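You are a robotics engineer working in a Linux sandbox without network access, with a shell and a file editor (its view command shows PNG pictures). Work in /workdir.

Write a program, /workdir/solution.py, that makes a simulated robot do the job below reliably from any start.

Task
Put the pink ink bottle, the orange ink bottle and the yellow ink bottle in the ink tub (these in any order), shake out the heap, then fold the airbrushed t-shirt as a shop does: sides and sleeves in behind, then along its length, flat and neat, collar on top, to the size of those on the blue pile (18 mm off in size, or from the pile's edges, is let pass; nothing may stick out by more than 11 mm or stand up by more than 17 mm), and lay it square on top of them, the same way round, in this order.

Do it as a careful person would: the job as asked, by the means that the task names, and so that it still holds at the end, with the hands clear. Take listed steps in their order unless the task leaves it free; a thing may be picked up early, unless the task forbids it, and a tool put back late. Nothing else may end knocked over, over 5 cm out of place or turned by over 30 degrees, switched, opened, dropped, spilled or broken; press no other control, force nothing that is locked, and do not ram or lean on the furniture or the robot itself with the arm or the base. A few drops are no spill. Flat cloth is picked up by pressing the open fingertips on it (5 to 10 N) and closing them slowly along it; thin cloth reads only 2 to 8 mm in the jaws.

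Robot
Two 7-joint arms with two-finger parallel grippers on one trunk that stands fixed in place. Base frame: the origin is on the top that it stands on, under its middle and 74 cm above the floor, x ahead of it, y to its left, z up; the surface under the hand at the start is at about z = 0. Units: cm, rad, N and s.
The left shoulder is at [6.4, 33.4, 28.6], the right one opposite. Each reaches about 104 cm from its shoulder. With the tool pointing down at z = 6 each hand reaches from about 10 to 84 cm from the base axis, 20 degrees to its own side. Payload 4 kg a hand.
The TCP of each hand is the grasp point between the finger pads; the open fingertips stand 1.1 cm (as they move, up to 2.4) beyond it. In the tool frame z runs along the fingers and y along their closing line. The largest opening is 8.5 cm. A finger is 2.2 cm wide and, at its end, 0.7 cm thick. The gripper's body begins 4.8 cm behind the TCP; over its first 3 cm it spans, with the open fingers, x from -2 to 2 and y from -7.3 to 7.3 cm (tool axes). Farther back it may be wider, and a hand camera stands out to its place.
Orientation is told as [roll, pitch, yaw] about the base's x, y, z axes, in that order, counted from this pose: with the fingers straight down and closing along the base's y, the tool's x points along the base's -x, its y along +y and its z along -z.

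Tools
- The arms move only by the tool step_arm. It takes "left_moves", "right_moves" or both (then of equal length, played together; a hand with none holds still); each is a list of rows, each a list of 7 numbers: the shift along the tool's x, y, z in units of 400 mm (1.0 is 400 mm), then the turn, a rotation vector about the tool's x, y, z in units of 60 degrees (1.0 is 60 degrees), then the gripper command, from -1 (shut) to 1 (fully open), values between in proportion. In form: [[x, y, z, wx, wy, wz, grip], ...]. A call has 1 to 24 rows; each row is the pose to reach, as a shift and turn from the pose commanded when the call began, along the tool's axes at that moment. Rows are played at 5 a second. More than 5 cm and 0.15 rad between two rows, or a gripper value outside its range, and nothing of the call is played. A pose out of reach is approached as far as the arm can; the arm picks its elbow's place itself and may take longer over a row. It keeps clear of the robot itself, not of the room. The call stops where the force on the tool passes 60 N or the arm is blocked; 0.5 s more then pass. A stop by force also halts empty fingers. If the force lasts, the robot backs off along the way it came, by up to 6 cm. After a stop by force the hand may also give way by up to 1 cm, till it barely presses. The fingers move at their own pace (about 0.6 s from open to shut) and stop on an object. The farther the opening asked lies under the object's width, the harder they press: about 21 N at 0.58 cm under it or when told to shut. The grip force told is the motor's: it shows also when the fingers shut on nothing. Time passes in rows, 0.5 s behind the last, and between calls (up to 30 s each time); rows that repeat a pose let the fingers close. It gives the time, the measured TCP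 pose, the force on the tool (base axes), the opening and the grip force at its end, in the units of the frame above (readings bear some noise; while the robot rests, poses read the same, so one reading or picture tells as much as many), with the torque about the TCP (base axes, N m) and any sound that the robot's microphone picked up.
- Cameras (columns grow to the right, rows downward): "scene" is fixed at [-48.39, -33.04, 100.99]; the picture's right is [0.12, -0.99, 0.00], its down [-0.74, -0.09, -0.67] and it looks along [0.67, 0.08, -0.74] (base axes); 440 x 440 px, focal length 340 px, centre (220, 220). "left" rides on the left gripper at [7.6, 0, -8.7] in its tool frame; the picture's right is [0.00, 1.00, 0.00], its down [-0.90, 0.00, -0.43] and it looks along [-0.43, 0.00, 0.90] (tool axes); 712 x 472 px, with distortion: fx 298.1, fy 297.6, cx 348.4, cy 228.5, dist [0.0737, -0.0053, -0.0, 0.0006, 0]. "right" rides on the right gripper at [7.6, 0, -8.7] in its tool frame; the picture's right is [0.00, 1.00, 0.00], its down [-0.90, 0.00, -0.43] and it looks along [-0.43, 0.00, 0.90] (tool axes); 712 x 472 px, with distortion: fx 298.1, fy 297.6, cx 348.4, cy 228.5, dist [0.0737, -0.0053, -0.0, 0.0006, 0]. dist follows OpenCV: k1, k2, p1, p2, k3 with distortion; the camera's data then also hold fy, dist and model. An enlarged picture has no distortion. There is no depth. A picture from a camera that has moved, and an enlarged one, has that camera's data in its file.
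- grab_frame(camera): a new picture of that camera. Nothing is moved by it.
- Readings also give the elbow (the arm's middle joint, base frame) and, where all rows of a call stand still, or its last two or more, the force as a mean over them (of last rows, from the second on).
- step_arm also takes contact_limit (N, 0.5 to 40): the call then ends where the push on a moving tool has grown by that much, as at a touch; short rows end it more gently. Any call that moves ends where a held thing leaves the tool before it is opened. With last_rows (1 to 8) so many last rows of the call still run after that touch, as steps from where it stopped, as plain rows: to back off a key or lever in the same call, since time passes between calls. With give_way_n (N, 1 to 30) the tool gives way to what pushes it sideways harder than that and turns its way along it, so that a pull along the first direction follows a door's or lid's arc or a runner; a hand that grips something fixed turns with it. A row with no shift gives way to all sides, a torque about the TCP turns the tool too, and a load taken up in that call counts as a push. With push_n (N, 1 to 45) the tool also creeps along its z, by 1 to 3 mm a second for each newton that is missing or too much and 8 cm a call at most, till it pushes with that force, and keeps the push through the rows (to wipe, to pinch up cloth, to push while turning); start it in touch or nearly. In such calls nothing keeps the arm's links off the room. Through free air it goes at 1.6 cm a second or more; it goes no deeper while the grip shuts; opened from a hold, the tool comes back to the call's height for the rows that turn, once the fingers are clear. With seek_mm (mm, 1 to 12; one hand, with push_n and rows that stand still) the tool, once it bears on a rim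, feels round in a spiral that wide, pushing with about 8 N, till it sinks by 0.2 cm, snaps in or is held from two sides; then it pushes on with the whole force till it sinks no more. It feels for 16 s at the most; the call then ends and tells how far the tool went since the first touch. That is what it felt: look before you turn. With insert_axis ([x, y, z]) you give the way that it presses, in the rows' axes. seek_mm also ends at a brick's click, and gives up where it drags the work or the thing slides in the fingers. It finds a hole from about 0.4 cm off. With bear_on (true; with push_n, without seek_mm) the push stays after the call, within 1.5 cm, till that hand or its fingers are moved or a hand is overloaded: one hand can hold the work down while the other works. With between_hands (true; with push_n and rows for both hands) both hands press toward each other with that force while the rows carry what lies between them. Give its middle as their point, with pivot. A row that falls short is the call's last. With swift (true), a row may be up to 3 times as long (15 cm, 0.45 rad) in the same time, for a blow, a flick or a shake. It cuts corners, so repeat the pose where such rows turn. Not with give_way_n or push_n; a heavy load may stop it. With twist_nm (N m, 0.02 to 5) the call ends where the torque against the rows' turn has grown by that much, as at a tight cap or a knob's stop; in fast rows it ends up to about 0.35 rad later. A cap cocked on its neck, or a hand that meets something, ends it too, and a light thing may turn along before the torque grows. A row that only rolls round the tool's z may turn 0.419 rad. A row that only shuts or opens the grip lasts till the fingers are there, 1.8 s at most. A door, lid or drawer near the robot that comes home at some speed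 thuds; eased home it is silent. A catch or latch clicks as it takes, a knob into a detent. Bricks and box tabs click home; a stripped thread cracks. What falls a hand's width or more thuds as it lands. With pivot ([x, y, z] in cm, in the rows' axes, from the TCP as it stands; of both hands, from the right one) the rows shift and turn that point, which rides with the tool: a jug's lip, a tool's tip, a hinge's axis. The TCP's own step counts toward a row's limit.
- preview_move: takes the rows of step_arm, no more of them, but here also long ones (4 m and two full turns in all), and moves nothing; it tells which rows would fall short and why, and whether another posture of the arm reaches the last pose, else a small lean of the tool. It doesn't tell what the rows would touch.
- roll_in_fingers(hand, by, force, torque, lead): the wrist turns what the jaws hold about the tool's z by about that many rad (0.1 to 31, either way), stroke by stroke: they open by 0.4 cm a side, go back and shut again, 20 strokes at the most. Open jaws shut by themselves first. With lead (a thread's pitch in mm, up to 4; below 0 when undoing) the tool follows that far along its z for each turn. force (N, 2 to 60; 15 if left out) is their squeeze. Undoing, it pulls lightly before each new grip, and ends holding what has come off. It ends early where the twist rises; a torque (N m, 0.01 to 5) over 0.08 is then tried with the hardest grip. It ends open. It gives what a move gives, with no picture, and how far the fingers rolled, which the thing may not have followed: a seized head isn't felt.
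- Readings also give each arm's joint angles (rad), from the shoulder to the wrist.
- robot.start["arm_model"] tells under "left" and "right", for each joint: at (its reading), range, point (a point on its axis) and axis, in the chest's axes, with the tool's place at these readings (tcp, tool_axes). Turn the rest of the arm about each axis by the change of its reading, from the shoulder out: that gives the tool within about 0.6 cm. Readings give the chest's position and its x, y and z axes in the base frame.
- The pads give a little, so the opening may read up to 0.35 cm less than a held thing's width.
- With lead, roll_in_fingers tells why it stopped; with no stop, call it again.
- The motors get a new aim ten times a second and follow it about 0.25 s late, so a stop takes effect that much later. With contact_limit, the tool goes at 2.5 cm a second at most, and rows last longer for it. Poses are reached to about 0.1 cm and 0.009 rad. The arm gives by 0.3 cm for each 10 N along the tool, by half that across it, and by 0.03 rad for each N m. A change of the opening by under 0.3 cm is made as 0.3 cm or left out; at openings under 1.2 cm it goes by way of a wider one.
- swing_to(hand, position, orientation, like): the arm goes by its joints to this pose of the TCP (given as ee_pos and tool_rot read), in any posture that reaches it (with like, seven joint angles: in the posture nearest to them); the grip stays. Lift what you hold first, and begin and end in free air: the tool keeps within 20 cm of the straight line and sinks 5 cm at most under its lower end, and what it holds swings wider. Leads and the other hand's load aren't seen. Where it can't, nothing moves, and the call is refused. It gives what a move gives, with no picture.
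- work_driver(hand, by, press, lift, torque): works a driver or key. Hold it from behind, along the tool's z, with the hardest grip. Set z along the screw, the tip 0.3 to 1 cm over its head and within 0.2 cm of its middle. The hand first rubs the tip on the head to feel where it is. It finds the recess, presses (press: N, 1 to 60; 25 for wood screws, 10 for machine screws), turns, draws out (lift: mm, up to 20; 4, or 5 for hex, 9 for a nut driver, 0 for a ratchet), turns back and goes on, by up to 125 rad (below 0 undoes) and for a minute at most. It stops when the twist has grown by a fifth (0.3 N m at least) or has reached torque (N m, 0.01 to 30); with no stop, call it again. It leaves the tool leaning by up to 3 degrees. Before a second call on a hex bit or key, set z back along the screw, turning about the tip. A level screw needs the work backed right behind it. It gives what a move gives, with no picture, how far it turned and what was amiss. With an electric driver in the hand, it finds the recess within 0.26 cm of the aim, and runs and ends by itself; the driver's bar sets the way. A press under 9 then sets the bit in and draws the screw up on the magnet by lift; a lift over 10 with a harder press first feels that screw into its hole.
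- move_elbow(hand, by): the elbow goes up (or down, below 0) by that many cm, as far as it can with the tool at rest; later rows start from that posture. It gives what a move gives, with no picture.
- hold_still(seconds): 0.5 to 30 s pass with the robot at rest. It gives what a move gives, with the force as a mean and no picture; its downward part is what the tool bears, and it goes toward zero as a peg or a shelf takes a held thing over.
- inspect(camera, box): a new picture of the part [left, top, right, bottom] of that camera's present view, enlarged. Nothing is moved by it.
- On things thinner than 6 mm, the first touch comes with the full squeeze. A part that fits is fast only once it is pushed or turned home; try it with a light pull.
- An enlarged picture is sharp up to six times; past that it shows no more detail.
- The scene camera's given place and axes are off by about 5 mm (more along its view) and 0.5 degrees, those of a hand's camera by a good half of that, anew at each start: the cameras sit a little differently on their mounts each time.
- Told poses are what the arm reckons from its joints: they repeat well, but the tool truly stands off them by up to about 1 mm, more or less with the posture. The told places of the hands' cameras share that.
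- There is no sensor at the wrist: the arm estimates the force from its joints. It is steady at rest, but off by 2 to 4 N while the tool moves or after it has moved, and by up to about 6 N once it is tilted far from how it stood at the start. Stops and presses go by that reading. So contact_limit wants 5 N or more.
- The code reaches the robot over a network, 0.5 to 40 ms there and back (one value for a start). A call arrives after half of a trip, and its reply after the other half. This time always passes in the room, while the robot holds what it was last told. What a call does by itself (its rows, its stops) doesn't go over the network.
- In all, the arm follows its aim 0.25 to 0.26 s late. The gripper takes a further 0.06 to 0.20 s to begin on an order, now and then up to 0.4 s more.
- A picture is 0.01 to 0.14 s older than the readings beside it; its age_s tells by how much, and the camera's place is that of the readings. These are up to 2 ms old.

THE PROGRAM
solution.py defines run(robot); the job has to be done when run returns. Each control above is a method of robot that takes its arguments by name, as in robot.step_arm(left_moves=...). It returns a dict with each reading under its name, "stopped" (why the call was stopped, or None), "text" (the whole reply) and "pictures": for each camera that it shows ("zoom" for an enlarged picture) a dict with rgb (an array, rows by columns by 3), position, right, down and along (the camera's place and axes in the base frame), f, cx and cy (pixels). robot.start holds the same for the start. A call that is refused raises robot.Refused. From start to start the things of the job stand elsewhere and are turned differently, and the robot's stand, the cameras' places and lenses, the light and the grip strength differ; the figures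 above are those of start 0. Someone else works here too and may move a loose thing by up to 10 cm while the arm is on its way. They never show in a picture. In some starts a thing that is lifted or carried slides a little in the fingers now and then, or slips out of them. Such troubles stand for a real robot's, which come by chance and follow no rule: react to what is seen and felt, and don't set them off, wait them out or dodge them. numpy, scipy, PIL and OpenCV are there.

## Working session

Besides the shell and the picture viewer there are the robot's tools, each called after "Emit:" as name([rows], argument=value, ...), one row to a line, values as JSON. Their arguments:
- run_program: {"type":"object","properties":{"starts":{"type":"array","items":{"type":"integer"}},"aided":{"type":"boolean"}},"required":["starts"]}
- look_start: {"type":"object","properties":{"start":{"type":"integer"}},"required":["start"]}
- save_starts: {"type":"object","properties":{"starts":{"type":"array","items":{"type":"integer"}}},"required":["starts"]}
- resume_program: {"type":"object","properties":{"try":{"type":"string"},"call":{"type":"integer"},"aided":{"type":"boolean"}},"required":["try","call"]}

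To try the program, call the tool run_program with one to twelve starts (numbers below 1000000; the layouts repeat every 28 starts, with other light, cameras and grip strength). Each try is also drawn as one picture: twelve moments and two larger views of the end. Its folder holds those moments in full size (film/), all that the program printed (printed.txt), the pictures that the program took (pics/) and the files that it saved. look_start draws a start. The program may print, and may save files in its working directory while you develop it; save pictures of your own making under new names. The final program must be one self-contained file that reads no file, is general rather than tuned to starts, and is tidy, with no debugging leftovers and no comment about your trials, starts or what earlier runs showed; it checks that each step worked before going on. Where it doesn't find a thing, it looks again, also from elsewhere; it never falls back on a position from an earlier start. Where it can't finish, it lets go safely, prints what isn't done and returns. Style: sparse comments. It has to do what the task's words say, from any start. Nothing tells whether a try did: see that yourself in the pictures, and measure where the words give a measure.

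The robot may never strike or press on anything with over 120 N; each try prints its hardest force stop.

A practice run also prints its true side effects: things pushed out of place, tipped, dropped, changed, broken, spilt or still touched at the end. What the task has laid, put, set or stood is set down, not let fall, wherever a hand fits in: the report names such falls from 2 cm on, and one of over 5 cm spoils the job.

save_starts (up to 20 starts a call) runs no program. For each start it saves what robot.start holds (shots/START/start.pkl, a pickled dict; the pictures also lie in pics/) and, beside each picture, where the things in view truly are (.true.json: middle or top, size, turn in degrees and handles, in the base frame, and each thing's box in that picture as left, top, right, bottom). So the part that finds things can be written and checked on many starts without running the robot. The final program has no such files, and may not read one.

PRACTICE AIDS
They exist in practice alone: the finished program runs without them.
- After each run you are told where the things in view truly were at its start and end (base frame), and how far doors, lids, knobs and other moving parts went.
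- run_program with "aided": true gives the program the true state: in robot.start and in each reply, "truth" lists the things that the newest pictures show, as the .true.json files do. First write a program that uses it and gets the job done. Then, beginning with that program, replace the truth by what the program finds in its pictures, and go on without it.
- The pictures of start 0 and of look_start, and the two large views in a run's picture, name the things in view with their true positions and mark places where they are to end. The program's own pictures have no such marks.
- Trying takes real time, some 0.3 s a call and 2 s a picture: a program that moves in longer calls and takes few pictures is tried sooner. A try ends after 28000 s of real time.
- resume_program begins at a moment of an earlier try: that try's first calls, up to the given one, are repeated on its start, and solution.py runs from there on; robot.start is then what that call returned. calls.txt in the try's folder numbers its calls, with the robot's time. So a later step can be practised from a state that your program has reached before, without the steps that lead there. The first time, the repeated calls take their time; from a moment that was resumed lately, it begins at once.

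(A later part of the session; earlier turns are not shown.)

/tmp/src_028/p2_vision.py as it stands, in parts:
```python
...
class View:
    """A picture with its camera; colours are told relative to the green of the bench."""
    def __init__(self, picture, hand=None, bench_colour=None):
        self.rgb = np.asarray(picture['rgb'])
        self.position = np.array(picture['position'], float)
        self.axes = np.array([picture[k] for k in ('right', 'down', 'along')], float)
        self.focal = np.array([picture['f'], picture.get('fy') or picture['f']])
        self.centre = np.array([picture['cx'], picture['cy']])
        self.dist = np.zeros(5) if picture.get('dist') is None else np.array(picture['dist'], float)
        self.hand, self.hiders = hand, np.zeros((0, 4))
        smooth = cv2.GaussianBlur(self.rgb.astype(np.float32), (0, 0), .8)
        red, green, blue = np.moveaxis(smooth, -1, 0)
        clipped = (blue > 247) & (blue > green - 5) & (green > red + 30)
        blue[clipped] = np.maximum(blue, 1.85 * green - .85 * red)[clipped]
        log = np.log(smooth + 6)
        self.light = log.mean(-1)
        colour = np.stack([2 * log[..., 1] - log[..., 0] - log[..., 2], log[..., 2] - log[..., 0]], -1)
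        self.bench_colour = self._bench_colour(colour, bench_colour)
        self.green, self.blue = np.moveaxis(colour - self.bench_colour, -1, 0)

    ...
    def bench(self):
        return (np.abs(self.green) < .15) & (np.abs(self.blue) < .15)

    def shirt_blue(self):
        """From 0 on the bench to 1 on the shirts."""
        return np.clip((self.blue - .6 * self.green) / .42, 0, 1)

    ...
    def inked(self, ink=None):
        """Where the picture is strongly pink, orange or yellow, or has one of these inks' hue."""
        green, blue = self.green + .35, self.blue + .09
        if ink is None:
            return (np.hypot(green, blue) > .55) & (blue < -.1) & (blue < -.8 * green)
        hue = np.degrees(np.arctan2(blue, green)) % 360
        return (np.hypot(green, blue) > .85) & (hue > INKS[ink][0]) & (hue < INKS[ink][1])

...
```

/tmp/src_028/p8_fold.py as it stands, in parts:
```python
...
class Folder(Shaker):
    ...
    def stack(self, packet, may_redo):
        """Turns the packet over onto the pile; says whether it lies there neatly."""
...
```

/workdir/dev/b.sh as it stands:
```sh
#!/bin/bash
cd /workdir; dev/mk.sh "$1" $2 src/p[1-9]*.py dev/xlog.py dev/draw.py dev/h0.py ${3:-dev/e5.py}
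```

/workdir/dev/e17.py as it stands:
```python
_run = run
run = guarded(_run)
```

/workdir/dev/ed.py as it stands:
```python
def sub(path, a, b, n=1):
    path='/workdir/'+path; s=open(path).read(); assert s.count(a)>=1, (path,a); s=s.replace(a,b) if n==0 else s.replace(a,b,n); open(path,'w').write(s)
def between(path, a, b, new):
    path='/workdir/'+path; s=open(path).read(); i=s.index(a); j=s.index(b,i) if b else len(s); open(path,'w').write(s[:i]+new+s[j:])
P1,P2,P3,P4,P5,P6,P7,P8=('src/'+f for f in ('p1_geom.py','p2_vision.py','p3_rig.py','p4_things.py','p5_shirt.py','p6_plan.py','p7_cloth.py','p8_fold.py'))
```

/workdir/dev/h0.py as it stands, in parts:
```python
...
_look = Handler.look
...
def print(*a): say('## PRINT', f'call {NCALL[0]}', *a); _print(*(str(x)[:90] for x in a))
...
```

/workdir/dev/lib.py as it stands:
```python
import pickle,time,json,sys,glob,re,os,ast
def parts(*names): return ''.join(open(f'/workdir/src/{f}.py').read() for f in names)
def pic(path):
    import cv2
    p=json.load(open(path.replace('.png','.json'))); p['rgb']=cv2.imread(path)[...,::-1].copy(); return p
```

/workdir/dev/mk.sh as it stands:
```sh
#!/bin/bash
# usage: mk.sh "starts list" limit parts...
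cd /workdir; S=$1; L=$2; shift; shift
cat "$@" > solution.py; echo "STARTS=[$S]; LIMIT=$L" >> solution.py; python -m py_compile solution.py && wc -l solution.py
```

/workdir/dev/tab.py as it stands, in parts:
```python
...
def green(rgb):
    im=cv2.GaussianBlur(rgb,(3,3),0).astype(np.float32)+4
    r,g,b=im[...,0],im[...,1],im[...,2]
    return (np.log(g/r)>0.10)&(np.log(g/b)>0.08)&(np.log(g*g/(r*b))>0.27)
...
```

```bash
cd /workdir/dev; cat t_pipe.py | head -80; cat fake.py | head -60; ls ../runs/008_start0 | head -60
```

```text
import sys; sys.path.insert(0,'/workdir/dev')
from rep import *
def outline_of(poly,frame,printed=True):
    o=resampled(to_world(frame,poly),.5); return dict(outline=o,printed=to_world(frame,PRINT_AT+product(np.arange(-6,6,.3),np.arange(-6,6,.3))) if printed else np.zeros((0,2)))
FULL=np.vstack([HALF_SHIRT,HALF_SHIRT[-2:0:-1]*[1,-1]])
def put(f,poly,frame,printed=False):
    f.shirt=shirt_of(outline_of(poly,frame,printed)); f.shirt.z=.5; f.match=Match(f.shirt,frame)
def rect(b): return np.array([[1,1],[-1,1],[-1,-1],[1,-1]])*b.size/2
for s in map(int,sys.argv[1:]):
    t0=time.time(); rig,f=folder(None,s); T=lambda fr:f'({rig.tab(fr)[0]:.0f},{rig.tab(fr)[1]:.0f},{np.degrees(angle(rig.tab(to_world(fr,[1,0]))-rig.tab(fr))):.0f})'
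    print(f'== {s} init {time.time()-t0:.0f}s L',rig.tab(SHOULDER['left']),'R',rig.tab(SHOULDER['right']),'work',T(f.work.frame),f.hand_order,{k[0][0]+str(k[1]):float(round(v,1)) for k,v in f.prospects.items()},f'{f.rate_work_place(f.work,0)[0]:.1f}',flush=True)
    # open shirts: where a side lay would put them, both ways round
    for side in (1,-1):
        held=np.array([HEM_CORNER+[1.4,-1.4],SHOULDER_SEAM+[-2,-.6]]); F=lay_frame(*held); fp=footprint_of(F,4.)
        frames,base=places(f.reach,fp*[1,side,1]); e=f.reach.of_pair(frames,to_local(F,fold_line(-1))*[1,side],side*(np.pi/2-F[2]),to_local(F,held)*[1,side],hands=['left' if side>0 else 'right'])
        i=(np.minimum(e,5)+base).argmax(); S=shifted(frames[i],to_local(F,[0,0])*[1,side],-side*F[2]); put(f,FULL,S,True); t0=time.time(); out=f' open {T(S)}'
        try:
            sc,lay=f.plan_first_fold(-side,-99); m=side
            F=lay_frame(*fold_line(1)); S=shifted(lay.frame,to_local(F,[0,-1.5])*[1,m],-m*F[2]); out+=f' fold1 {lay.score:.1f} {T(S)} run {-lay.way[0,0]:.0f}'
            half=FULL.copy(); half[:,1]=np.minimum(half[:,1]*m,10.8)*m; half=np.array([p for p,q in zip(half,FULL) if q[1]*m<18]); put(f,half,S)
            sd,cr,flat=f.creased_side(); p=best_of(f.plan_side_fold,[(sd,cr)]); out+=f' side {p and round(p[0],1)}'
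            strip=Block(shifted(cr,[24.2,-sd*f.width/2]),[48.5,21.3],3); f.slide=lambda k,*a:f.rig.aim.update({h:x[-1] for h,x in k.items()})
            def sf(fr,l):
                global out; b=Block(fr,[48.5,21.3] if l>35 else [23.6,22],3); put(f,rect(b),fr); out+=f'>{T(fr)}'; return b
            f.see_folded=sf; out+=' strip'; strip,_=f.bring(sf(strip.frame,48),f.strip_routes,f.plan_length_fold); out+=f' len {f.plan_length_fold(strip)[0]:.1f} packet'
            pk,_=f.bring(sf(shifted(strip.frame,[12.3,0]),24),f.packet_routes,f.plan_onto_pile); sc,lay=f.plan_onto_pile(pk); out+=f' onto {sc:.1f} turn {lay.turn:.1f}'
        except Failed as e: out+=f' FAILED {e}'
        print(out,f'{time.time()-t0:.0f}s',flush=True)
"""kinematic stand-in for catching Python errors"""
import pickle, json, sys, os, numpy as np, time
from scipy.spatial.transform import Rotation
class Refused(Exception): pass
class Fake:
    Refused = Refused
    def __init__(s, k):
        s.start = pickle.load(open(f'/workdir/shots/{k}/start.pkl', 'rb'))
        T = {}
        for c in ('scene', 'left', 'right'):
            for x in json.load(open(f'/workdir/shots/{k}/pics/000_{c}.true.json'))['things']: T[x['name']] = x
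        s.start['truth'] = list(T.values())
        s.r = {a: b for a, b in s.start.items() if a != 'pictures'}; s.r['stopped'] = None
    def axes(s, h): return Rotation.from_euler('xyz', s.r[h + '_tool_rot']).as_matrix() * [-1, 1, -1]
    def step_arm(s, **a):
        for h in ('left', 'right'):
            if h + '_moves' in a:
                m = np.array(a[h + '_moves']); assert 1 <= len(m) <= 24
                k = 3 if a.get('swift') else 1
                R = Rotation.from_rotvec(np.vstack([[0, 0, 0], m[:, 3:6] * np.pi / 3]))
                d = np.linalg.norm(np.diff(np.vstack([[0, 0, 0], m[:, :3] * 40]), axis=0), axis=1).max(); t = (R[:-1].inv() * R[1:]).magnitude().max()
                if d > 5 * k or t > .15 * k: raise Refused(f'row too long {d} {t}')
                A = s.axes(h)
                s.r[h + '_ee_pos'] = (np.array(s.r[h + '_ee_pos']) + A @ m[-1, :3] * 40).round(2).tolist()
                s.r[h + '_tool_rot'] = Rotation.from_matrix(A @ R[-1].as_matrix() * [-1, 1, -1]).as_euler('xyz').tolist()
                s.r[h + '_width'] = max(round((m[-1, 6] + 1) * 4.25, 2), .4); n = len(m)
        s.r['t'] += .2 * n + .5
        return dict(s.r)
    def swing_to(s, hand, position, orientation, like=None):
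        s.r[hand+"_ee_pos"]=position; s.r[hand+"_tool_rot"]=orientation; return dict(s.r)
    def hold_still(s, seconds): s.r['t'] += seconds; return dict(s.r)
    def grab_frame(s, camera): return dict(s.r, pictures={camera: s.start['pictures'][camera]})
    def inspect(s, camera, box): return dict(s.r, pictures={'zoom': s.start['pictures'][camera]})
if __name__ == '__main__':
    k = int(sys.argv[1]); d = f'/tmp/fake_start{k}'; os.makedirs(d, exist_ok=True); os.chdir(d)
    if os.path.exists('log.txt'): os.remove('log.txt')
    g = {}; exec(compile(open('/workdir/solution.py').read(), 'solution.py', 'exec'), g); g['run'](Fake(k))
calls.txt
film
film.png
log.txt
pics
printed.txt
room.pkl
solution.py
x01.pkl
x01_look.png
x02_hang.png
x03.pkl
x03_look.png
x04_hang.png
x05.pkl
x05_look.png
x06_hang.png
x07.pkl
x07_look.png
x08_hang.png
x09.pkl
x09_look.png
x10_hang.png
x11.pkl
x11_look.png
x12_hang.png
x13.pkl
x13_look.png
x14_hang.png
x15.pkl
x15_look.png
x16_hang.png
x17.pkl
x17_look.png
```

```bash
cd /workdir/dev; (timeout 500 python t_pipe.py 0 4 > /tmp/p1.txt 2>&1 &) ; grep "## LOOK" ../runs/008_start0/log.txt | cut -c1-110; python - <<'E'
import glob,cv2,numpy as np
fs=sorted(glob.glob('/workdir/runs/008_start0/x*_look.png'))
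ims=[cv2.resize(cv2.imread(f),(300,300)) for f in fs]
while len(ims)%5: ims.append(0*ims[0])
cv2.imwrite('/tmp/a.png',np.vstack([np.hstack(ims[i:i+5]) for i in range(0,len(ims),5)]))
E
```

```text
## LOOK 1 call 74 area 353 score 29 print 0 frame [ 42.07 -92.39   1.8 ] {'own_corners': [[53.5, -83.7, 0.2], 
## LOOK 3 call 91 area 448 score 37 print 0 frame [ 72.64 -49.85  -2.92] {'own_corners': [[43.1, -50.2, 0.2], 
## LOOK 5 call 105 area 532 score 29 print 0 frame [ -9.64 -43.26   0.24] {'own_corners': [[34.9, -63.8, 0.2],
## LOOK 7 call 122 area 1262 score 94 print 0 frame [ 11.71 -62.28   0.9 ] {'own_corners': [[26.2, -73.6, 0.9]
## LOOK 9 call 138 area 1595 score 114 print 19 frame [34.57 16.58  1.71] {'own_corners': [[17.6, 14.8, 1.0], 
## LOOK 11 call 156 area 1569 score 89 print 84 frame [39.65 18.48  1.49] {'own_corners': [[28.4, 20.0, 0.2], 
## LOOK 13 call 170 area 1536 score 98 print 53 frame [27.57 15.75 -4.8 ] {'own_corners': [[16.9, 17.7, 0.2], 
## LOOK 15 call 185 area 1384 score 72 print 55 frame [42.47 17.93  1.59] {'own_corners': [[29.2, 18.8, 0.2], 
## LOOK 17 call 200 area 1203 score 89 print 64 frame [11.85 12.17  1.07] {'own_corners': [[32.2, 27.5, 0.2], 
```

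View /tmp/a.png

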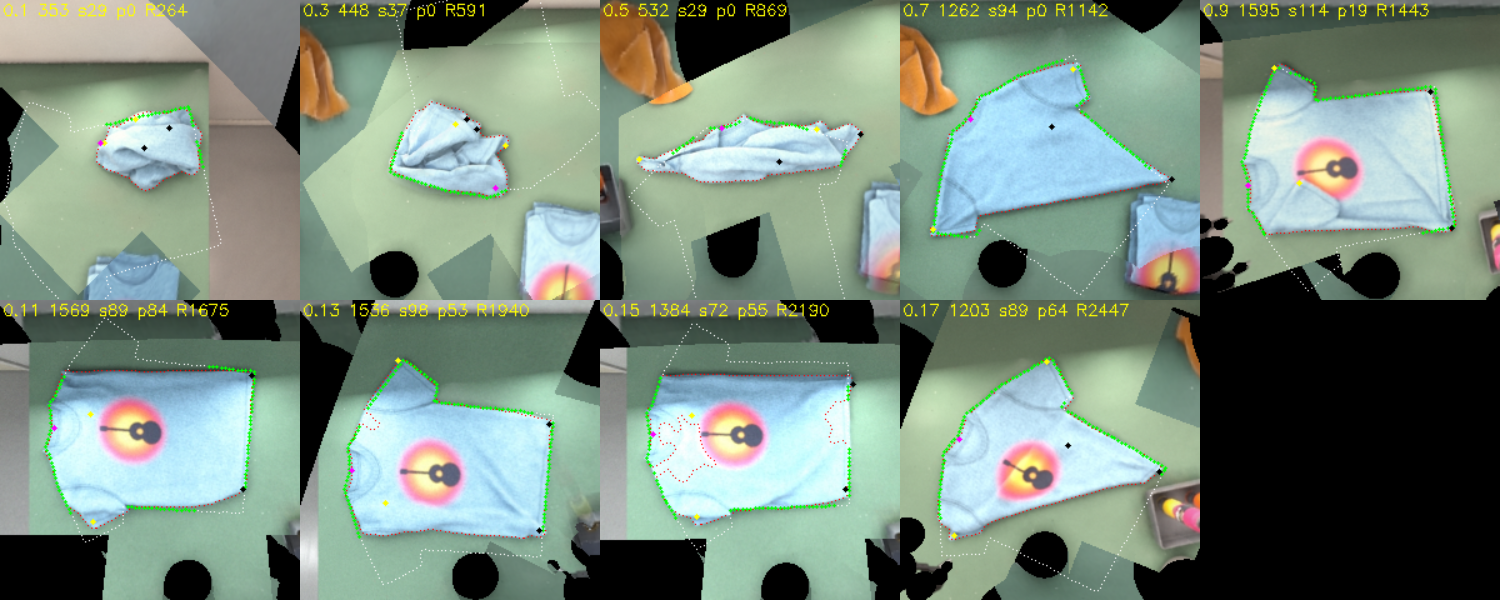

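```bash
cd /workdir/dev; cat > t_ov.py <<'E'
from lib import *
exec(parts('p1_geom','p2_vision'))
d='/workdir/runs/'+sys.argv[1]
files=[f for f in sorted(glob.glob(d+'/pics/*.png')) if not os.path.basename(f).startswith('000')]
G=[int(l[1:].split()[0]) for l in open(d+'/log.txt') if '] grab' in l or '] insp' in l]
rows=[]
for c in map(int,sys.argv[2:]):
    i=max(j for j,(g,f) in enumerate(zip(G,files)) if g<=c and ('left' in f or 'right' in f)); f=files[i]
    v=View(pic(f),'left'); m=np.stack([v.inked()*255,v.bench()*120,v.shirt_blue()*255],-1).astype(np.uint8)
    rows.append(np.hstack([v.rgb,m])[::1]); print(f,v.bench_colour, np.percentile(v.rgb.reshape(-1,3),99,axis=0))
cv2.imwrite('/tmp/a.png',np.vstack(rows)[...,::-1])
E
python t_ov.py 008_start0 138 185
```

```text
/workdir/runs/008_start0/pics/165_right.png [ 0.3188963  -0.07119608] [255. 247. 234.]
/workdir/runs/008_start0/pics/215_left.png [0.36357832 0.09201908] [255. 255. 255.]
```

View /tmp/a.png

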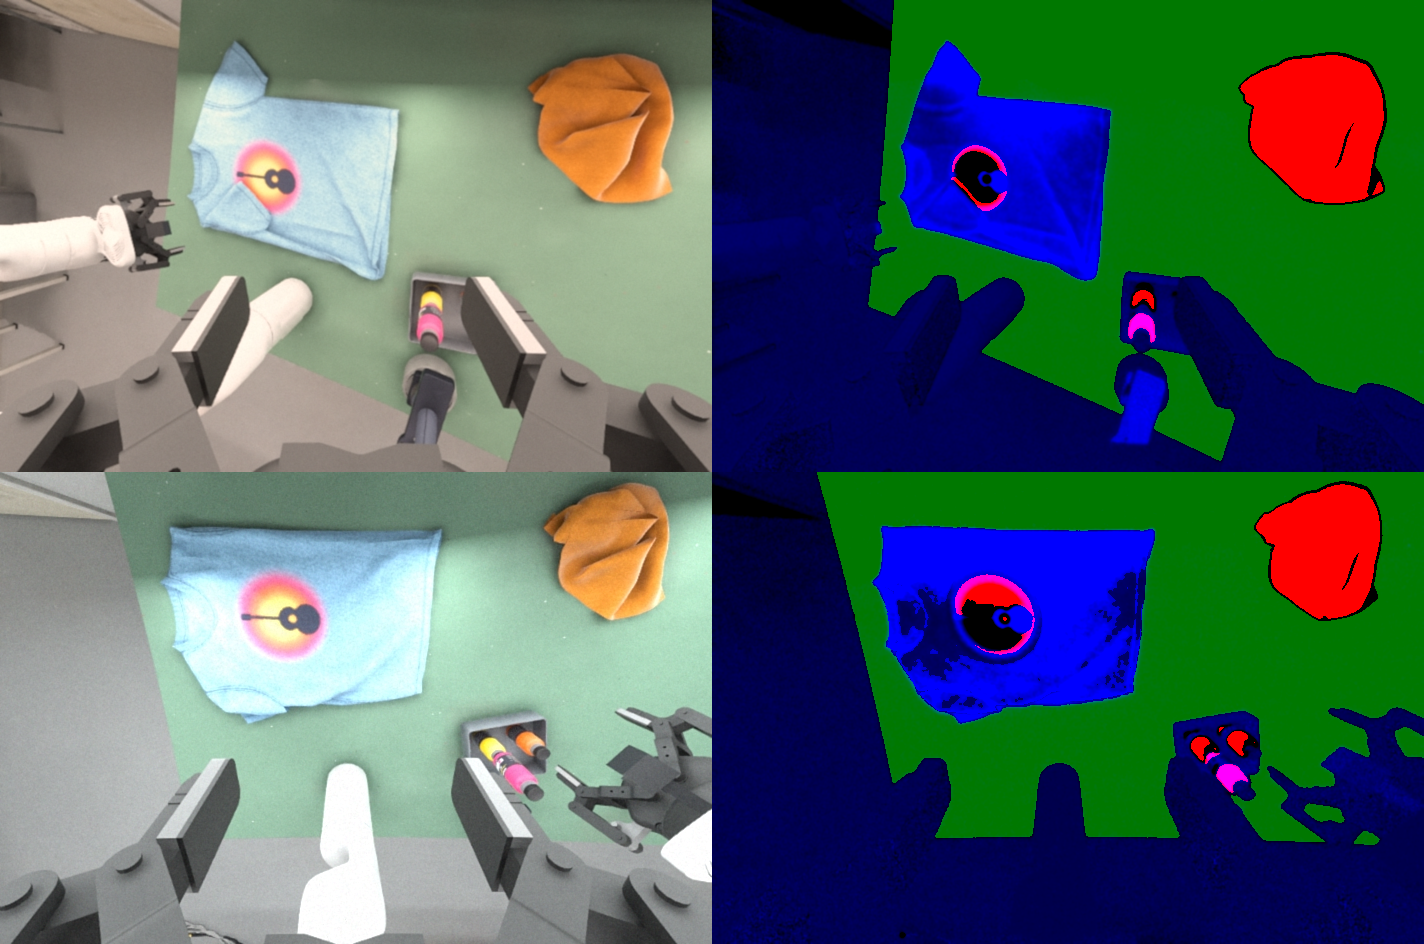

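```bash
cd /workdir/dev; cat > t_ov2.py <<'E'
from lib import *
exec(parts('p1_geom','p2_vision'))
np.set_printoptions(precision=2,suppress=True)
for f,pts in (('215_left',dict(hole=(205,150),hole2=(420,140),hole3=(400,205),shirt=(350,80),robot=(352,340),robot2=(360,430),bench=(480,180),benchb=(690,170),printy=(290,165),printo=(262,160),floor=(80,200),wall=(60,20),tub=(495,262))),('165_right',dict(shirt=(340,170),shirt2=(220,150),robot=(40,250),robot2=(280,310),bench=(450,180),printy=(268,160),printo=(250,160),printo2=(280,200),floor=(100,100),tub=(455,310)))):
    v=View(pic(f'/workdir/runs/008_start0/pics/{f}.png'),'left')
    for k,(x,y) in pts.items():
        s=np.s_[y-2:y+3,x-2:x+3]; print(f,k,v.rgb[s].mean((0,1)).round(),np.array([v.green[s].mean(),v.blue[s].mean(),v.light[s].mean(),v.shirt_blue()[s].mean()]))
E
python t_ov2.py; cat /tmp/p1.txt
```

```text
215_left hole [233. 254. 254.] [-0.28 -0.01  5.53  0.38]
215_left hole2 [239. 255. 255.] [-0.3  -0.03  5.54  0.36]
215_left hole3 [224. 255. 255.] [-0.31  0.11  5.54  0.69]
215_left shirt [133. 178. 209.] [-0.24  0.34  5.17  1.  ]
215_left robot [253. 253. 253.] [-0.36 -0.09  5.56  0.3 ]
215_left robot2 [254. 255. 254.] [-0.36 -0.09  5.56  0.29]
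215_left bench [170. 216. 188.] [0.01 0.01 5.28 0.01]
215_left benchb [174. 222. 192.] [0.01 0.   5.3  0.  ]
215_left printy [254. 252. 182.] [-0.05 -0.42  5.45  0.  ]
215_left printo [254. 228. 183.] [-0.26 -0.41  5.42  0.  ]
215_left floor [164. 167. 166.] [-0.34 -0.08  5.15  0.31]
215_left wall [157. 159. 156.] [-0.34 -0.1   5.09  0.24]
215_left tub [125. 126. 127.] [-0.36 -0.09  4.88  0.32]
165_right shirt [200. 227. 229.] [-0.2   0.2   5.41  0.77]
165_right shirt2 [215. 237. 233.] [-0.21  0.15  5.46  0.65]
165_right robot [255. 246. 232.] [-0.3  -0.02  5.52  0.38]
165_right robot2 [255. 242. 229.] [-0.31 -0.03  5.51  0.37]
165_right bench [166. 189. 155.] [-0.    0.01  5.17  0.02]
165_right printy [255. 222. 150.] [-0.08 -0.45  5.34  0.  ]
165_right printo [254. 176. 144.] [-0.49 -0.48  5.26  0.  ]
165_right printo2 [254. 161. 142.] [-0.65 -0.49  5.23  0.04]
165_right floor [129. 115. 106.] [-0.35 -0.11  4.81  0.23]
165_right tub [137. 126. 122.] [-0.37 -0.04  4.9   0.45]
```

```bash
cd /workdir/dev; python - <<'E'
from ed import *
sub(P2,"(green > red + 30)","(green > red + 9)")
sub(P2,"        self.light = log.mean(-1)\n","        self.light, self.glare = log.mean(-1), red > 246\n")
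sub(P2,"(np.hypot(green, blue) > .55) &","(np.hypot(green, blue) > np.where(self.glare, .28, .55)) &")
E
python t_ov.py 008_start0 138 185; cat /tmp/p1.txt
```

```text
/workdir/runs/008_start0/pics/165_right.png [ 0.3188963  -0.07119608] [255. 247. 234.]
/workdir/runs/008_start0/pics/215_left.png [0.36357832 0.09201908] [255. 255. 255.]
```

View /tmp/a.png

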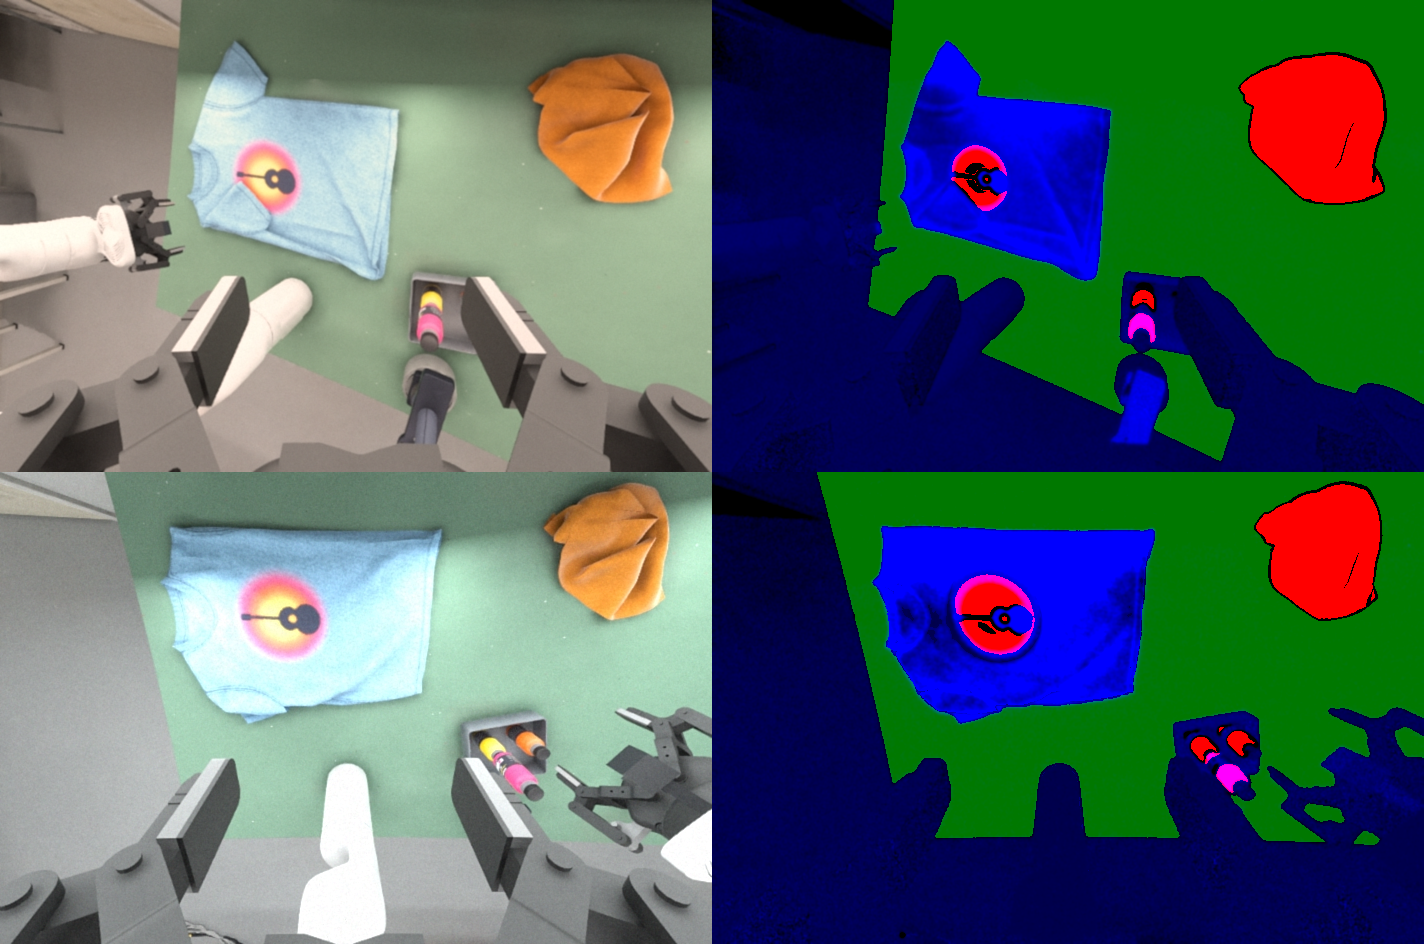

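```bash
sleep 45; cat /tmp/p1.txt; pgrep -f t_pipe; cd /workdir; dev/b.sh "" 7000 dev/e17.py; python -m pyflakes solution.py 2>/dev/null | head
```

```text
== 0 init 53s L [126.  64.] R [60. 64.] work (54,34,-99) ('right', 'left') {'l1': 4.6, 'l-1': 4.5, 'r1': 6.0, 'r-1': 4.8} -1.9
 open (150,30,172) fold1 10.7 (151,24,180) run 41 side 3.7 strip>(127,23,-180)>(122,28,120)>(121,31,40) len -0.1 packet>(130,39,40) onto 1.6 turn 0.7 6s
 open (104,39,-12) fold1 10.5 (111,24,0) run 41 side 4.9 strip>(135,23,-0)>(118,38,10) len 4.6 packet>(130,40,10)>(104,32,90) onto 2.7 turn -0.2 6s
10849
10852
2895 solution.py
```

Emit:
run_program(starts=[28,29,32,36,45,31,38,41,48,30,52,35], aided=true)

```text
start 28: the program ran to its end; ended at 635 s after 256 calls; force stops 0; side effects: none; picture: runs/029_start28/film.png
truly, at the start (base frame, cm): pink ink bottle middle [2.4, -17.3, 5.0], turned -85.0 degrees; ink tub inside top [16.1, 0.3, 0.4], turned -78.0 degrees; orange ink bottle middle [9.7, -15.6, 5.0], turned -109.0 degrees; yellow ink bottle middle [24.4, -16.6, 5.0], turned -80.0 degrees; airbrushed t-shirt middle [49.1, -79.4, 3.2], its own corners (two of the hem, then the upper outer ends) [[53.5, -83.7, 0.2], [48.9, -77.7, 0.1], [49.9, -68.2, 0.8], [55.6, -75.8, 1.3]], the middle of its top edge [50.1, -67.3, 0.4], 19% lying open; polishing cloth middle [54.2, -10.0, 2.0], its own corners [[54.3, -11.1, 0.1], [58.7, -0.9, 0.1], [56.5, -2.0, 3.8], [45.2, -23.0, 0.1]], 29% lying open; ink tub middle [16.1, 0.3, 2.3], turned -78.0 degrees
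truly, at the end (base frame, cm): pink ink bottle middle [13.4, -0.5, 5.4], turned 144.0 degrees; ink tub inside top [16.1, 0.3, 0.4], turned -78.0 degrees; orange ink bottle middle [17.7, 3.9, 5.4], turned 147.0 degrees; yellow ink bottle middle [19.1, -3.1, 5.4], turned -82.0 degrees; airbrushed t-shirt middle [8.3, -74.0, 5.2], its own corners (two of the hem, then the upper outer ends) [[19.3, -72.1, 4.8], [18.2, -84.3, 4.3], [12.3, -70.5, 6.0], [11.9, -79.5, 5.1]], the middle of its top edge [21.3, -75.4, 4.3], 29% lying open; ink tub middle [16.1, 0.3, 2.3], turned -78.0 degrees; polishing cloth middle [54.2, -10.0, 2.0], its own corners [[54.3, -11.1, 0.1], [58.7, -0.9, 0.1], [56.5, -2.0, 3.8], [45.2, -23.0, 0.1]], 29% lying open
Done.

start 29: the program ran to its end; ended at 1453 s after 530 calls; force stops 1, the hardest at 60 N; side effects: none; picture: runs/029_start29/film.png
truly, at the start (base frame, cm): pink ink bottle middle [6.7, -20.0, 5.0], turned -115.0 degrees; ink tub inside top [20.4, -5.1, 0.4], turned -57.0 degrees; orange ink bottle middle [19.4, -21.4, 5.0], turned -106.0 degrees; yellow ink bottle middle [25.5, -20.4, 5.0], turned -106.0 degrees; airbrushed t-shirt middle [58.0, -77.7, 3.2], its own corners (two of the hem, then the upper outer ends) [[62.5, -81.8, 0.2], [57.8, -76.0, 0.1], [58.4, -66.5, 0.8], [64.4, -73.8, 1.3]], the middle of its top edge [58.5, -65.5, 0.4], 19% lying open; polishing cloth middle [59.2, -15.0, 2.0], its own corners [[59.3, -16.1, 0.1], [63.7, -5.9, 0.1], [61.5, -7.0, 3.8], [50.2, -28.0, 0.1]], 29% lying open; folded t-shirt middle [21.9, -79.9, 3.1], turned -89.0 degrees; folded t-shirt middle [22.8, -79.5, 1.0], turned -92.0 degrees; ink tub middle [20.4, -5.1, 2.3], turned -57.0 degrees
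truly, at the end (base frame, cm): pink ink bottle middle [17.7, -6.4, 5.4], turned 60.0 degrees; ink tub inside top [20.4, -5.1, 0.4], turned -57.0 degrees; orange ink bottle middle [20.6, 0.2, 5.4], turned -73.0 degrees; yellow ink bottle middle [24.6, -6.7, 5.4], turned -153.0 degrees; airbrushed t-shirt middle [20.3, -81.3, 5.3], its own corners (two of the hem, then the upper outer ends) [[33.4, -79.3, 4.5], [29.5, -90.6, 4.7], [24.2, -75.4, 5.1], [21.9, -86.4, 5.8]], the middle of its top edge [31.8, -85.4, 4.4], 27% lying open; ink tub middle [20.4, -5.1, 2.3], turned -57.0 degrees; folded t-shirt middle [21.6, -80.6, 3.1], turned -102.0 degrees; folded t-shirt middle [22.9, -79.2, 1.0], turned -100.0 degrees
Looking at the pile again: stopped in row 9 (right hand): the force on the tool passed its limit at 60 N (the reading
Done.

start 32: the program ran to its end; ended at 774 s after 306 calls; force stops 1, the hardest at 60 N; side effects: none; picture: runs/029_start32/film.png
truly, at the start (base frame, cm): pink ink bottle middle [10.2, -19.2, 5.0], turned -94.0 degrees; ink tub inside top [17.8, -4.9, 0.4], turned -108.0 degrees; orange ink bottle middle [17.2, -23.9, 5.0], turned -76.0 degrees; yellow ink bottle middle [26.5, -18.2, 5.0], turned -95.0 degrees; airbrushed t-shirt middle [55.2, -78.5, 3.2], its own corners (two of the hem, then the upper outer ends) [[60.1, -82.3, 0.2], [54.9, -76.8, 0.1], [54.9, -67.3, 0.8], [61.4, -74.2, 1.3]], the middle of its top edge [54.9, -66.4, 0.4], 19% lying open; polishing cloth middle [59.2, -15.0, 2.0], its own corners [[59.3, -16.1, 0.1], [63.7, -5.9, 0.1], [61.5, -7.0, 3.8], [50.2, -28.0, 0.1]], 29% lying open; folded t-shirt middle [21.6, -80.4, 3.1], turned -88.0 degrees; folded t-shirt middle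 [22.6, -79.8, 1.0], turned -90.0 degrees
truly, at the end (base frame, cm): pink ink bottle middle [15.0, -4.0, 5.4], turned -173.0 degrees; ink tub inside top [17.8, -4.9, 0.4], turned -108.0 degrees; orange ink bottle middle [21.0, -2.5, 5.4], turned -53.0 degrees; yellow ink bottle middle [18.9, -8.9, 5.4], turned -99.0 degrees; airbrushed t-shirt middle [20.1, -80.6, 5.4], its own corners (two of the hem, then the upper outer ends) [[31.7, -83.4, 4.5], [26.6, -93.3, 4.8], [26.2, -76.9, 5.4], [20.3, -86.4, 5.5]], the middle of its top edge [30.4, -86.4, 4.7], 27% lying open; ink tub middle [17.8, -4.9, 2.3], turned -108.0 degrees
Looking at the pile again: stopped in row 9 (right hand): the force on the tool passed its limit at 60 N (the reading
Done.

start 36: the program ran to its end; ended at 124 s after 65 calls; force stops 0; side effects: none; picture: runs/029_start36/film.png
truly, at the start (base frame, cm): pink ink bottle middle [10.4, -11.3, 5.0], turned -115.0 degrees; ink tub inside top [19.1, 6.6, 0.4], turned -96.0 degrees; orange ink bottle middle [18.5, -13.2, 5.0], turned -112.0 degrees; yellow ink bottle middle [29.0, -12.3, 5.0], turned -120.0 degrees; airbrushed t-shirt middle [57.2, -70.4, 3.2], its own corners (two of the hem, then the upper outer ends) [[61.4, -74.9, 0.2], [57.1, -68.7, 0.1], [58.5, -59.3, 0.8], [63.9, -67.1, 1.3]], the middle of its top edge [58.7, -58.4, 0.4], 19% lying open; polishing cloth middle [59.2, -5.0, 2.0], its own corners [[59.3, -6.1, 0.1], [63.7, 4.1, 0.1], [61.5, 3.0, 3.8], [50.2, -18.0, 0.1]], 29% lying open; folded t-shirt middle [17.4, -69.9, 3.1], turned -87.0 degrees; folded t-shirt middle [18.4, -69.3, 1.0], turned -90.0 degrees
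truly, at the end (base frame, cm): pink ink bottle middle [20.8, 2.4, 5.4], turned -116.0 degrees; ink tub inside top [19.1, 6.6, 0.4], turned -96.0 degrees; orange ink bottle middle [18.5, -13.2, 5.0], turned -112.0 degrees; yellow ink bottle middle [29.0, -12.3, 5.0], turned -120.0 degrees; airbrushed t-shirt middle [57.2, -70.4, 3.2], its own corners (two of the hem, then the upper outer ends) [[61.4, -74.9, 0.2], [57.1, -68.7, 0.1], [58.5, -59.3, 0.8], [63.9, -67.1, 1.3]], the middle of its top edge [58.7, -58.4, 0.4], 19% lying open; ink tub middle [19.1, 6.6, 2.3], turned -96.0 degrees
Stopped: the bottles are not all in the tub
Not done: put the ink bottles in the tub; shake out the t-shirt, fold it and lay it neatly

start 45: the program ran to its end; ended at 913 s after 335 calls; force stops 1, the hardest at 60 N; side effects: none; picture: runs/029_start45/film.png
truly, at the start (base frame, cm): pink ink bottle middle [1.4, -24.2, 5.0], turned -93.0 degrees; ink tub inside top [15.4, -10.0, 0.4], turned -109.0 degrees; orange ink bottle middle [14.8, -29.4, 5.0], turned -109.0 degrees; yellow ink bottle middle [23.5, -23.5, 5.0], turned -73.0 degrees; airbrushed t-shirt middle [49.7, -81.9, 3.2], its own corners (two of the hem, then the upper outer ends) [[52.8, -87.3, 0.2], [50.0, -80.2, 0.1], [53.5, -71.4, 0.8], [57.0, -80.2, 1.3]], the middle of its top edge [53.9, -70.5, 0.4], 19% lying open; polishing cloth middle [54.2, -20.0, 2.0], its own corners [[54.3, -21.1, 0.1], [58.7, -10.9, 0.1], [56.5, -12.0, 3.8], [45.2, -33.0, 0.1]], 29% lying open
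truly, at the end (base frame, cm): pink ink bottle middle [14.4, -5.8, 5.4], turned 180.0 degrees; ink tub inside top [15.4, -10.0, 0.4], turned -109.0 degrees; orange ink bottle middle [18.1, -10.8, 5.4], turned -70.0 degrees; yellow ink bottle middle [12.0, -12.6, 5.4], turned -83.0 degrees; airbrushed t-shirt middle [8.1, -88.2, 5.6], its own corners (two of the hem, then the upper outer ends) [[19.7, -86.3, 5.2], [19.2, -96.8, 4.9], [13.0, -84.1, 6.3], [10.8, -93.4, 4.9]], the middle of its top edge [20.4, -87.9, 5.0], 26% lying open; ink tub middle [15.4, -10.0, 2.3], turned -109.0 degrees; folded t-shirt middle [9.3, -87.7, 3.1], turned -96.0 degrees; folded t-shirt middle [10.8, -86.4, 1.0], turned -98.0 degrees
Looking at the pile again: stopped in row 4 (right hand): the force on the tool passed its limit at 60 N (the reading
Done.

start 31: the program ran to its end; ended at 632 s after 244 calls; force stops 0; side effects: none; picture: runs/029_start31/film.png
truly, at the start (base frame, cm): pink ink bottle middle [42.7, 20.0, 5.0], turned 73.0 degrees; ink tub inside top [30.3, 7.0, 0.4], turned 100.0 degrees; orange ink bottle middle [33.2, 22.0, 5.0], turned 127.0 degrees; yellow ink bottle middle [25.9, 19.5, 5.0], turned 97.0 degrees; airbrushed t-shirt middle [-7.6, 85.6, 3.2], its own corners (two of the hem, then the upper outer ends) [[-12.0, 89.9, 0.2], [-7.5, 83.9, 0.1], [-8.4, 74.4, 0.8], [-14.2, 81.9, 1.3]], the middle of its top edge [-8.5, 73.5, 0.4], 19% lying open; ink tub middle [30.3, 7.0, 2.3], turned 100.0 degrees; folded t-shirt middle [33.0, 81.1, 3.1], turned 83.0 degrees; folded t-shirt middle [32.1, 81.4, 1.0], turned 81.0 degrees
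truly, at the end (base frame, cm): pink ink bottle middle [28.8, 2.8, 5.4], turned 39.0 degrees; ink tub inside top [30.3, 7.0, 0.4], turned 100.0 degrees; orange ink bottle middle [27.2, 10.0, 5.4], turned 102.0 degrees; yellow ink bottle middle [32.8, 7.4, 5.4], turned 49.0 degrees; airbrushed t-shirt middle [32.9, 80.4, 5.2], its own corners (two of the hem, then the upper outer ends) [[20.0, 72.2, 3.1], [22.1, 87.9, 4.2], [27.6, 75.9, 4.7], [27.8, 85.3, 5.7]], the middle of its top edge [21.7, 82.2, 4.1], 27% lying open; ink tub middle [30.3, 7.0, 2.3], turned 100.0 degrees; folded t-shirt middle [34.7, 78.9, 3.1], turned 85.0 degrees; polishing cloth middle [-9.1, 15.0, 2.0], its own corners [[-9.3, 16.1, 0.1], [-13.7, 6.0, 0.1], [-11.5, 7.0, 3.8], [-0.2, 28.0, 0.1]], 29% lying open
Done.

start 38: the program ran to its end; ended at 1371 s after 522 calls; force stops 0; side effects: none; picture: runs/029_start38/film.png
truly, at the start (base frame, cm): pink ink bottle middle [43.0, 18.3, 5.0], turned 52.0 degrees; ink tub inside top [29.4, 4.2, 0.4], turned 76.0 degrees; orange ink bottle middle [35.0, 24.9, 5.0], turned 115.0 degrees; yellow ink bottle middle [25.5, 16.8, 5.0], turned 96.0 degrees; airbrushed t-shirt middle [-7.1, 84.5, 3.2], its own corners (two of the hem, then the upper outer ends) [[-11.9, 88.4, 0.2], [-6.8, 82.8, 0.1], [-7.0, 73.3, 0.8], [-13.3, 80.3, 1.3]], the middle of its top edge [-7.0, 72.4, 0.4], 19% lying open; ink tub middle [29.4, 4.2, 2.3], turned 76.0 degrees; folded t-shirt middle [27.2, 80.1, 3.1], turned 79.0 degrees; folded t-shirt middle [26.2, 80.5, 1.0], turned 76.0 degrees
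truly, at the end (base frame, cm): pink ink bottle middle [31.1, 0.0, 5.4], turned 23.0 degrees; ink tub inside top [29.4, 4.2, 0.4], turned 76.0 degrees; orange ink bottle middle [26.9, 4.8, 5.4], turned 78.0 degrees; yellow ink bottle middle [32.9, 7.2, 5.4], turned 84.0 degrees; airbrushed t-shirt middle [35.6, -29.8, 1.4], its own corners (two of the hem, then the upper outer ends) [[39.0, -26.4, 1.2], [41.5, 0.0, 0.3], [36.3, -38.1, 1.7], [42.6, -48.5, 0.1]], the middle of its top edge [29.1, -43.2, 0.6], 36% lying open
Starting the fold again: the shirt does not lie neatly on the pile
Looking at the shirt again: stopped in row 12 (left hand): the held thing left the tool; the commanded pose is now the
time up

start 41: the program ran to its end; ended at 473 s after 173 calls; force stops 0; side effects: ts tee on the floor; picture: runs/029_start41/film.png
truly, at the start (base frame, cm): pink ink bottle middle [41.2, 22.3, 5.0], turned 52.0 degrees; ink tub inside top [30.1, 7.1, 0.4], turned 84.0 degrees; orange ink bottle middle [31.7, 24.2, 5.0], turned 60.0 degrees; yellow ink bottle middle [21.9, 20.8, 5.0], turned 125.0 degrees; airbrushed t-shirt middle [-7.6, 77.2, 3.2], its own corners (two of the hem, then the upper outer ends) [[-13.1, 80.1, 0.2], [-7.0, 75.6, 0.1], [-5.2, 66.2, 0.8], [-12.9, 71.8, 1.3]], the middle of its top edge [-5.1, 65.3, 0.4], 19% lying open; ink tub middle [30.1, 7.1, 2.3], turned 84.0 degrees; folded t-shirt middle [32.8, 79.8, 3.1], turned 73.0 degrees; folded t-shirt middle [31.8, 79.7, 1.0], turned 70.0 degrees
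truly, at the end (base frame, cm): pink ink bottle middle [27.1, 3.7, 5.4], turned 14.0 degrees; ink tub inside top [30.1, 7.1, 0.4], turned 84.0 degrees; orange ink bottle middle [27.9, 11.0, 5.4], turned 34.0 degrees; yellow ink bottle middle [33.0, 6.7, 5.4], turned 55.0 degrees; airbrushed t-shirt middle [59.7, -63.4, -71.6], its own corners (two of the hem, then the upper outer ends) [[59.9, -53.4, -73.8], [57.0, -64.8, -73.7], [57.4, -84.7, -73.7], [60.3, -58.8, -73.9]], the middle of its top edge [61.6, -67.2, -73.8], 24% lying open
Looking at the shirt again: stopped in row 14 (left hand): the held thing left the tool; the commanded pose is now the
error ValueError('attempt to get argmax of an empty sequence')

start 48: the program ran to its end; ended at 669 s after 257 calls; force stops 0; side effects: none; picture: runs/029_start48/film.png
truly, at the start (base frame, cm): pink ink bottle middle [44.3, 22.1, 5.0], turned 84.0 degrees; ink tub inside top [29.6, 4.8, 0.4], turned 95.0 degrees; orange ink bottle middle [30.0, 20.1, 5.0], turned 89.0 degrees; yellow ink bottle middle [21.5, 19.6, 5.0], turned 107.0 degrees; airbrushed t-shirt middle [4.6, 83.7, 3.2], its own corners (two of the hem, then the upper outer ends) [[1.9, 89.2, 0.2], [4.2, 82.0, 0.1], [0.1, 73.4, 0.8], [-2.8, 82.4, 1.3]], the middle of its top edge [-0.3, 72.6, 0.4], 19% lying open; ink tub middle [29.6, 4.8, 2.3], turned 95.0 degrees
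truly, at the end (base frame, cm): pink ink bottle middle [27.4, 1.1, 5.4], turned 47.0 degrees; ink tub inside top [29.7, 4.8, 0.4], turned 95.0 degrees; orange ink bottle middle [26.8, 8.3, 5.4], turned 67.0 degrees; yellow ink bottle middle [32.2, 5.1, 5.4], turned 50.0 degrees; airbrushed t-shirt middle [27.8, 83.8, 5.2], its own corners (two of the hem, then the upper outer ends) [[16.4, 75.7, 2.5], [18.7, 93.3, 3.1], [24.0, 79.9, 4.7], [23.2, 89.2, 5.4]], the middle of its top edge [16.0, 85.7, 3.0], 27% lying open; ink tub middle [29.7, 4.8, 2.3], turned 95.0 degrees; folded t-shirt middle [29.8, 82.3, 3.1], turned 89.0 degrees; folded t-shirt middle [29.9, 80.8, 1.0], turned 83.0 degrees
Done.

start 30: the program ran to its end; ended at 728 s after 290 calls; force stops 0; side effects: none; picture: runs/029_start30/film.png
truly, at the start (base frame, cm): pink ink bottle middle [23.6, -7.6, 5.0], turned 51.0 degrees; ink tub inside top [7.8, -12.3, 0.4], turned 53.0 degrees; orange ink bottle middle [19.9, -1.8, 5.0], turned 51.0 degrees; yellow ink bottle middle [8.8, 3.7, 5.0], turned 35.0 degrees; airbrushed t-shirt middle [41.5, 64.9, 3.2], its own corners (two of the hem, then the upper outer ends) [[42.7, 71.0, 0.2], [40.1, 63.9, 0.1], [31.7, 59.5, 0.8], [34.8, 68.4, 1.3]], the middle of its top edge [30.9, 59.1, 0.4], 19% lying open; folded t-shirt middle [61.4, 36.4, 3.1], turned 40.0 degrees; folded t-shirt middle [60.8, 37.1, 1.0], turned 37.0 degrees; ink tub middle [7.8, -12.3, 2.3], turned 53.0 degrees
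truly, at the end (base frame, cm): pink ink bottle middle [6.1, -11.1, 5.4], turned 27.0 degrees; ink tub inside top [7.8, -12.3, 0.4], turned 53.0 degrees; orange ink bottle middle [12.2, -11.1, 5.4], turned 72.0 degrees; yellow ink bottle middle [8.1, -17.0, 5.4], turned 75.0 degrees; airbrushed t-shirt middle [62.2, 36.3, 5.2], its own corners (two of the hem, then the upper outer ends) [[51.3, 43.1, 5.2], [62.2, 51.7, 4.0], [54.8, 38.3, 6.3], [65.8, 41.2, 4.9]], the middle of its top edge [54.4, 45.3, 4.4], 28% lying open; ink tub middle [7.8, -12.3, 2.3], turned 53.0 degrees; folded t-shirt middle [61.6, 36.1, 3.1], turned 40.0 degrees; folded t-shirt middle [61.0, 36.9, 1.0], turned 37.0 degrees
Done.

start 52: the program ran to its end; ended at 1317 s after 601 calls; force stops 0; side effects: none; picture: runs/029_start52/film.png
truly, at the start (base frame, cm): pink ink bottle middle [28.6, -13.3, 5.0], turned 35.0 degrees; ink tub inside top [13.2, -17.6, 0.4], turned 52.0 degrees; orange ink bottle middle [25.0, -8.2, 5.0], turned 24.0 degrees; yellow ink bottle middle [16.5, -1.3, 5.0], turned 59.0 degrees; airbrushed t-shirt middle [42.4, 62.4, 3.2], its own corners (two of the hem, then the upper outer ends) [[43.8, 68.4, 0.2], [41.0, 61.3, 0.1], [32.4, 57.2, 0.8], [35.9, 66.1, 1.3]], the middle of its top edge [31.6, 56.9, 0.4], 19% lying open; folded t-shirt middle [66.2, 34.1, 3.1], turned 56.0 degrees; folded t-shirt middle [64.5, 34.0, 1.0], turned 54.0 degrees
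truly, at the end (base frame, cm): pink ink bottle middle [17.7, -16.2, 5.4], turned 24.0 degrees; ink tub inside top [13.2, -17.6, 0.4], turned 52.0 degrees; orange ink bottle middle [11.5, -15.8, 5.4], turned 49.0 degrees; yellow ink bottle middle [13.4, -21.8, 5.4], turned 172.0 degrees; airbrushed t-shirt middle [38.9, -7.5, 1.8], its own corners (two of the hem, then the upper outer ends) [[42.0, 0.5, 0.2], [31.0, -10.0, 1.2], [38.9, -9.5, 0.1], [47.1, 12.6, 0.1]], the middle of its top edge [45.2, 3.7, 1.5], 29% lying open
Starting the fold again: the fold is not neat
Looking at the shirt again: the shirt has been moved
Looking at the shirt again: stopped in row 12 (left hand): the held thing left the tool; the commanded pose is now the
Looking at the shirt again: stopped in row 10 (right hand): the held thing left the tool; the commanded pose is now th
time up

start 35: the program ran to its end; ended at 881 s after 395 calls; force stops 0; side effects: none; picture: runs/029_start35/film.png
truly, at the start (base frame, cm): pink ink bottle middle [36.9, -14.6, 5.0], turned 40.0 degrees; ink tub inside top [19.9, -16.6, 0.4], turned 49.0 degrees; orange ink bottle middle [29.0, -8.5, 5.0], turned 37.0 degrees; yellow ink bottle middle [23.7, -3.3, 5.0], turned 68.0 degrees; airbrushed t-shirt middle [50.0, 62.1, 3.2], its own corners (two of the hem, then the upper outer ends) [[50.7, 68.2, 0.2], [48.7, 60.9, 0.1], [40.6, 55.9, 0.8], [43.1, 65.0, 1.3]], the middle of its top edge [39.8, 55.4, 0.4], 19% lying open; folded t-shirt middle [73.5, 37.8, 3.1], turned 49.0 degrees; folded t-shirt middle [72.1, 38.1, 1.0], turned 47.0 degrees; ink tub middle [19.9, -16.6, 2.3], turned 49.0 degrees
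truly, at the end (base frame, cm): pink ink bottle middle [22.0, -18.2, 5.4], turned 25.0 degrees; ink tub inside top [19.9, -16.6, 0.4], turned 49.0 degrees; orange ink bottle middle [15.4, -17.7, 5.4], turned 124.0 degrees; yellow ink bottle middle [20.4, -12.0, 5.4], turned 60.0 degrees; airbrushed t-shirt middle [74.5, 37.7, 5.3], its own corners (two of the hem, then the upper outer ends) [[59.6, 35.7, 4.3], [67.0, 47.2, 5.0], [70.3, 33.3, 5.0], [72.3, 42.9, 6.3]], the middle of its top edge [65.5, 46.3, 4.5], 27% lying open; ink tub middle [19.9, -16.6, 2.3], turned 49.0 degrees; polishing cloth middle [-3.0, 17.1, 2.0], its own corners [[-2.3, 18.0, 0.1], [-12.6, 14.0, 0.1], [-10.3, 13.1, 3.8], [12.6, 20.0, 0.1]], 29% lying open
Starting the fold again: the first fold is crooked
Done.
```

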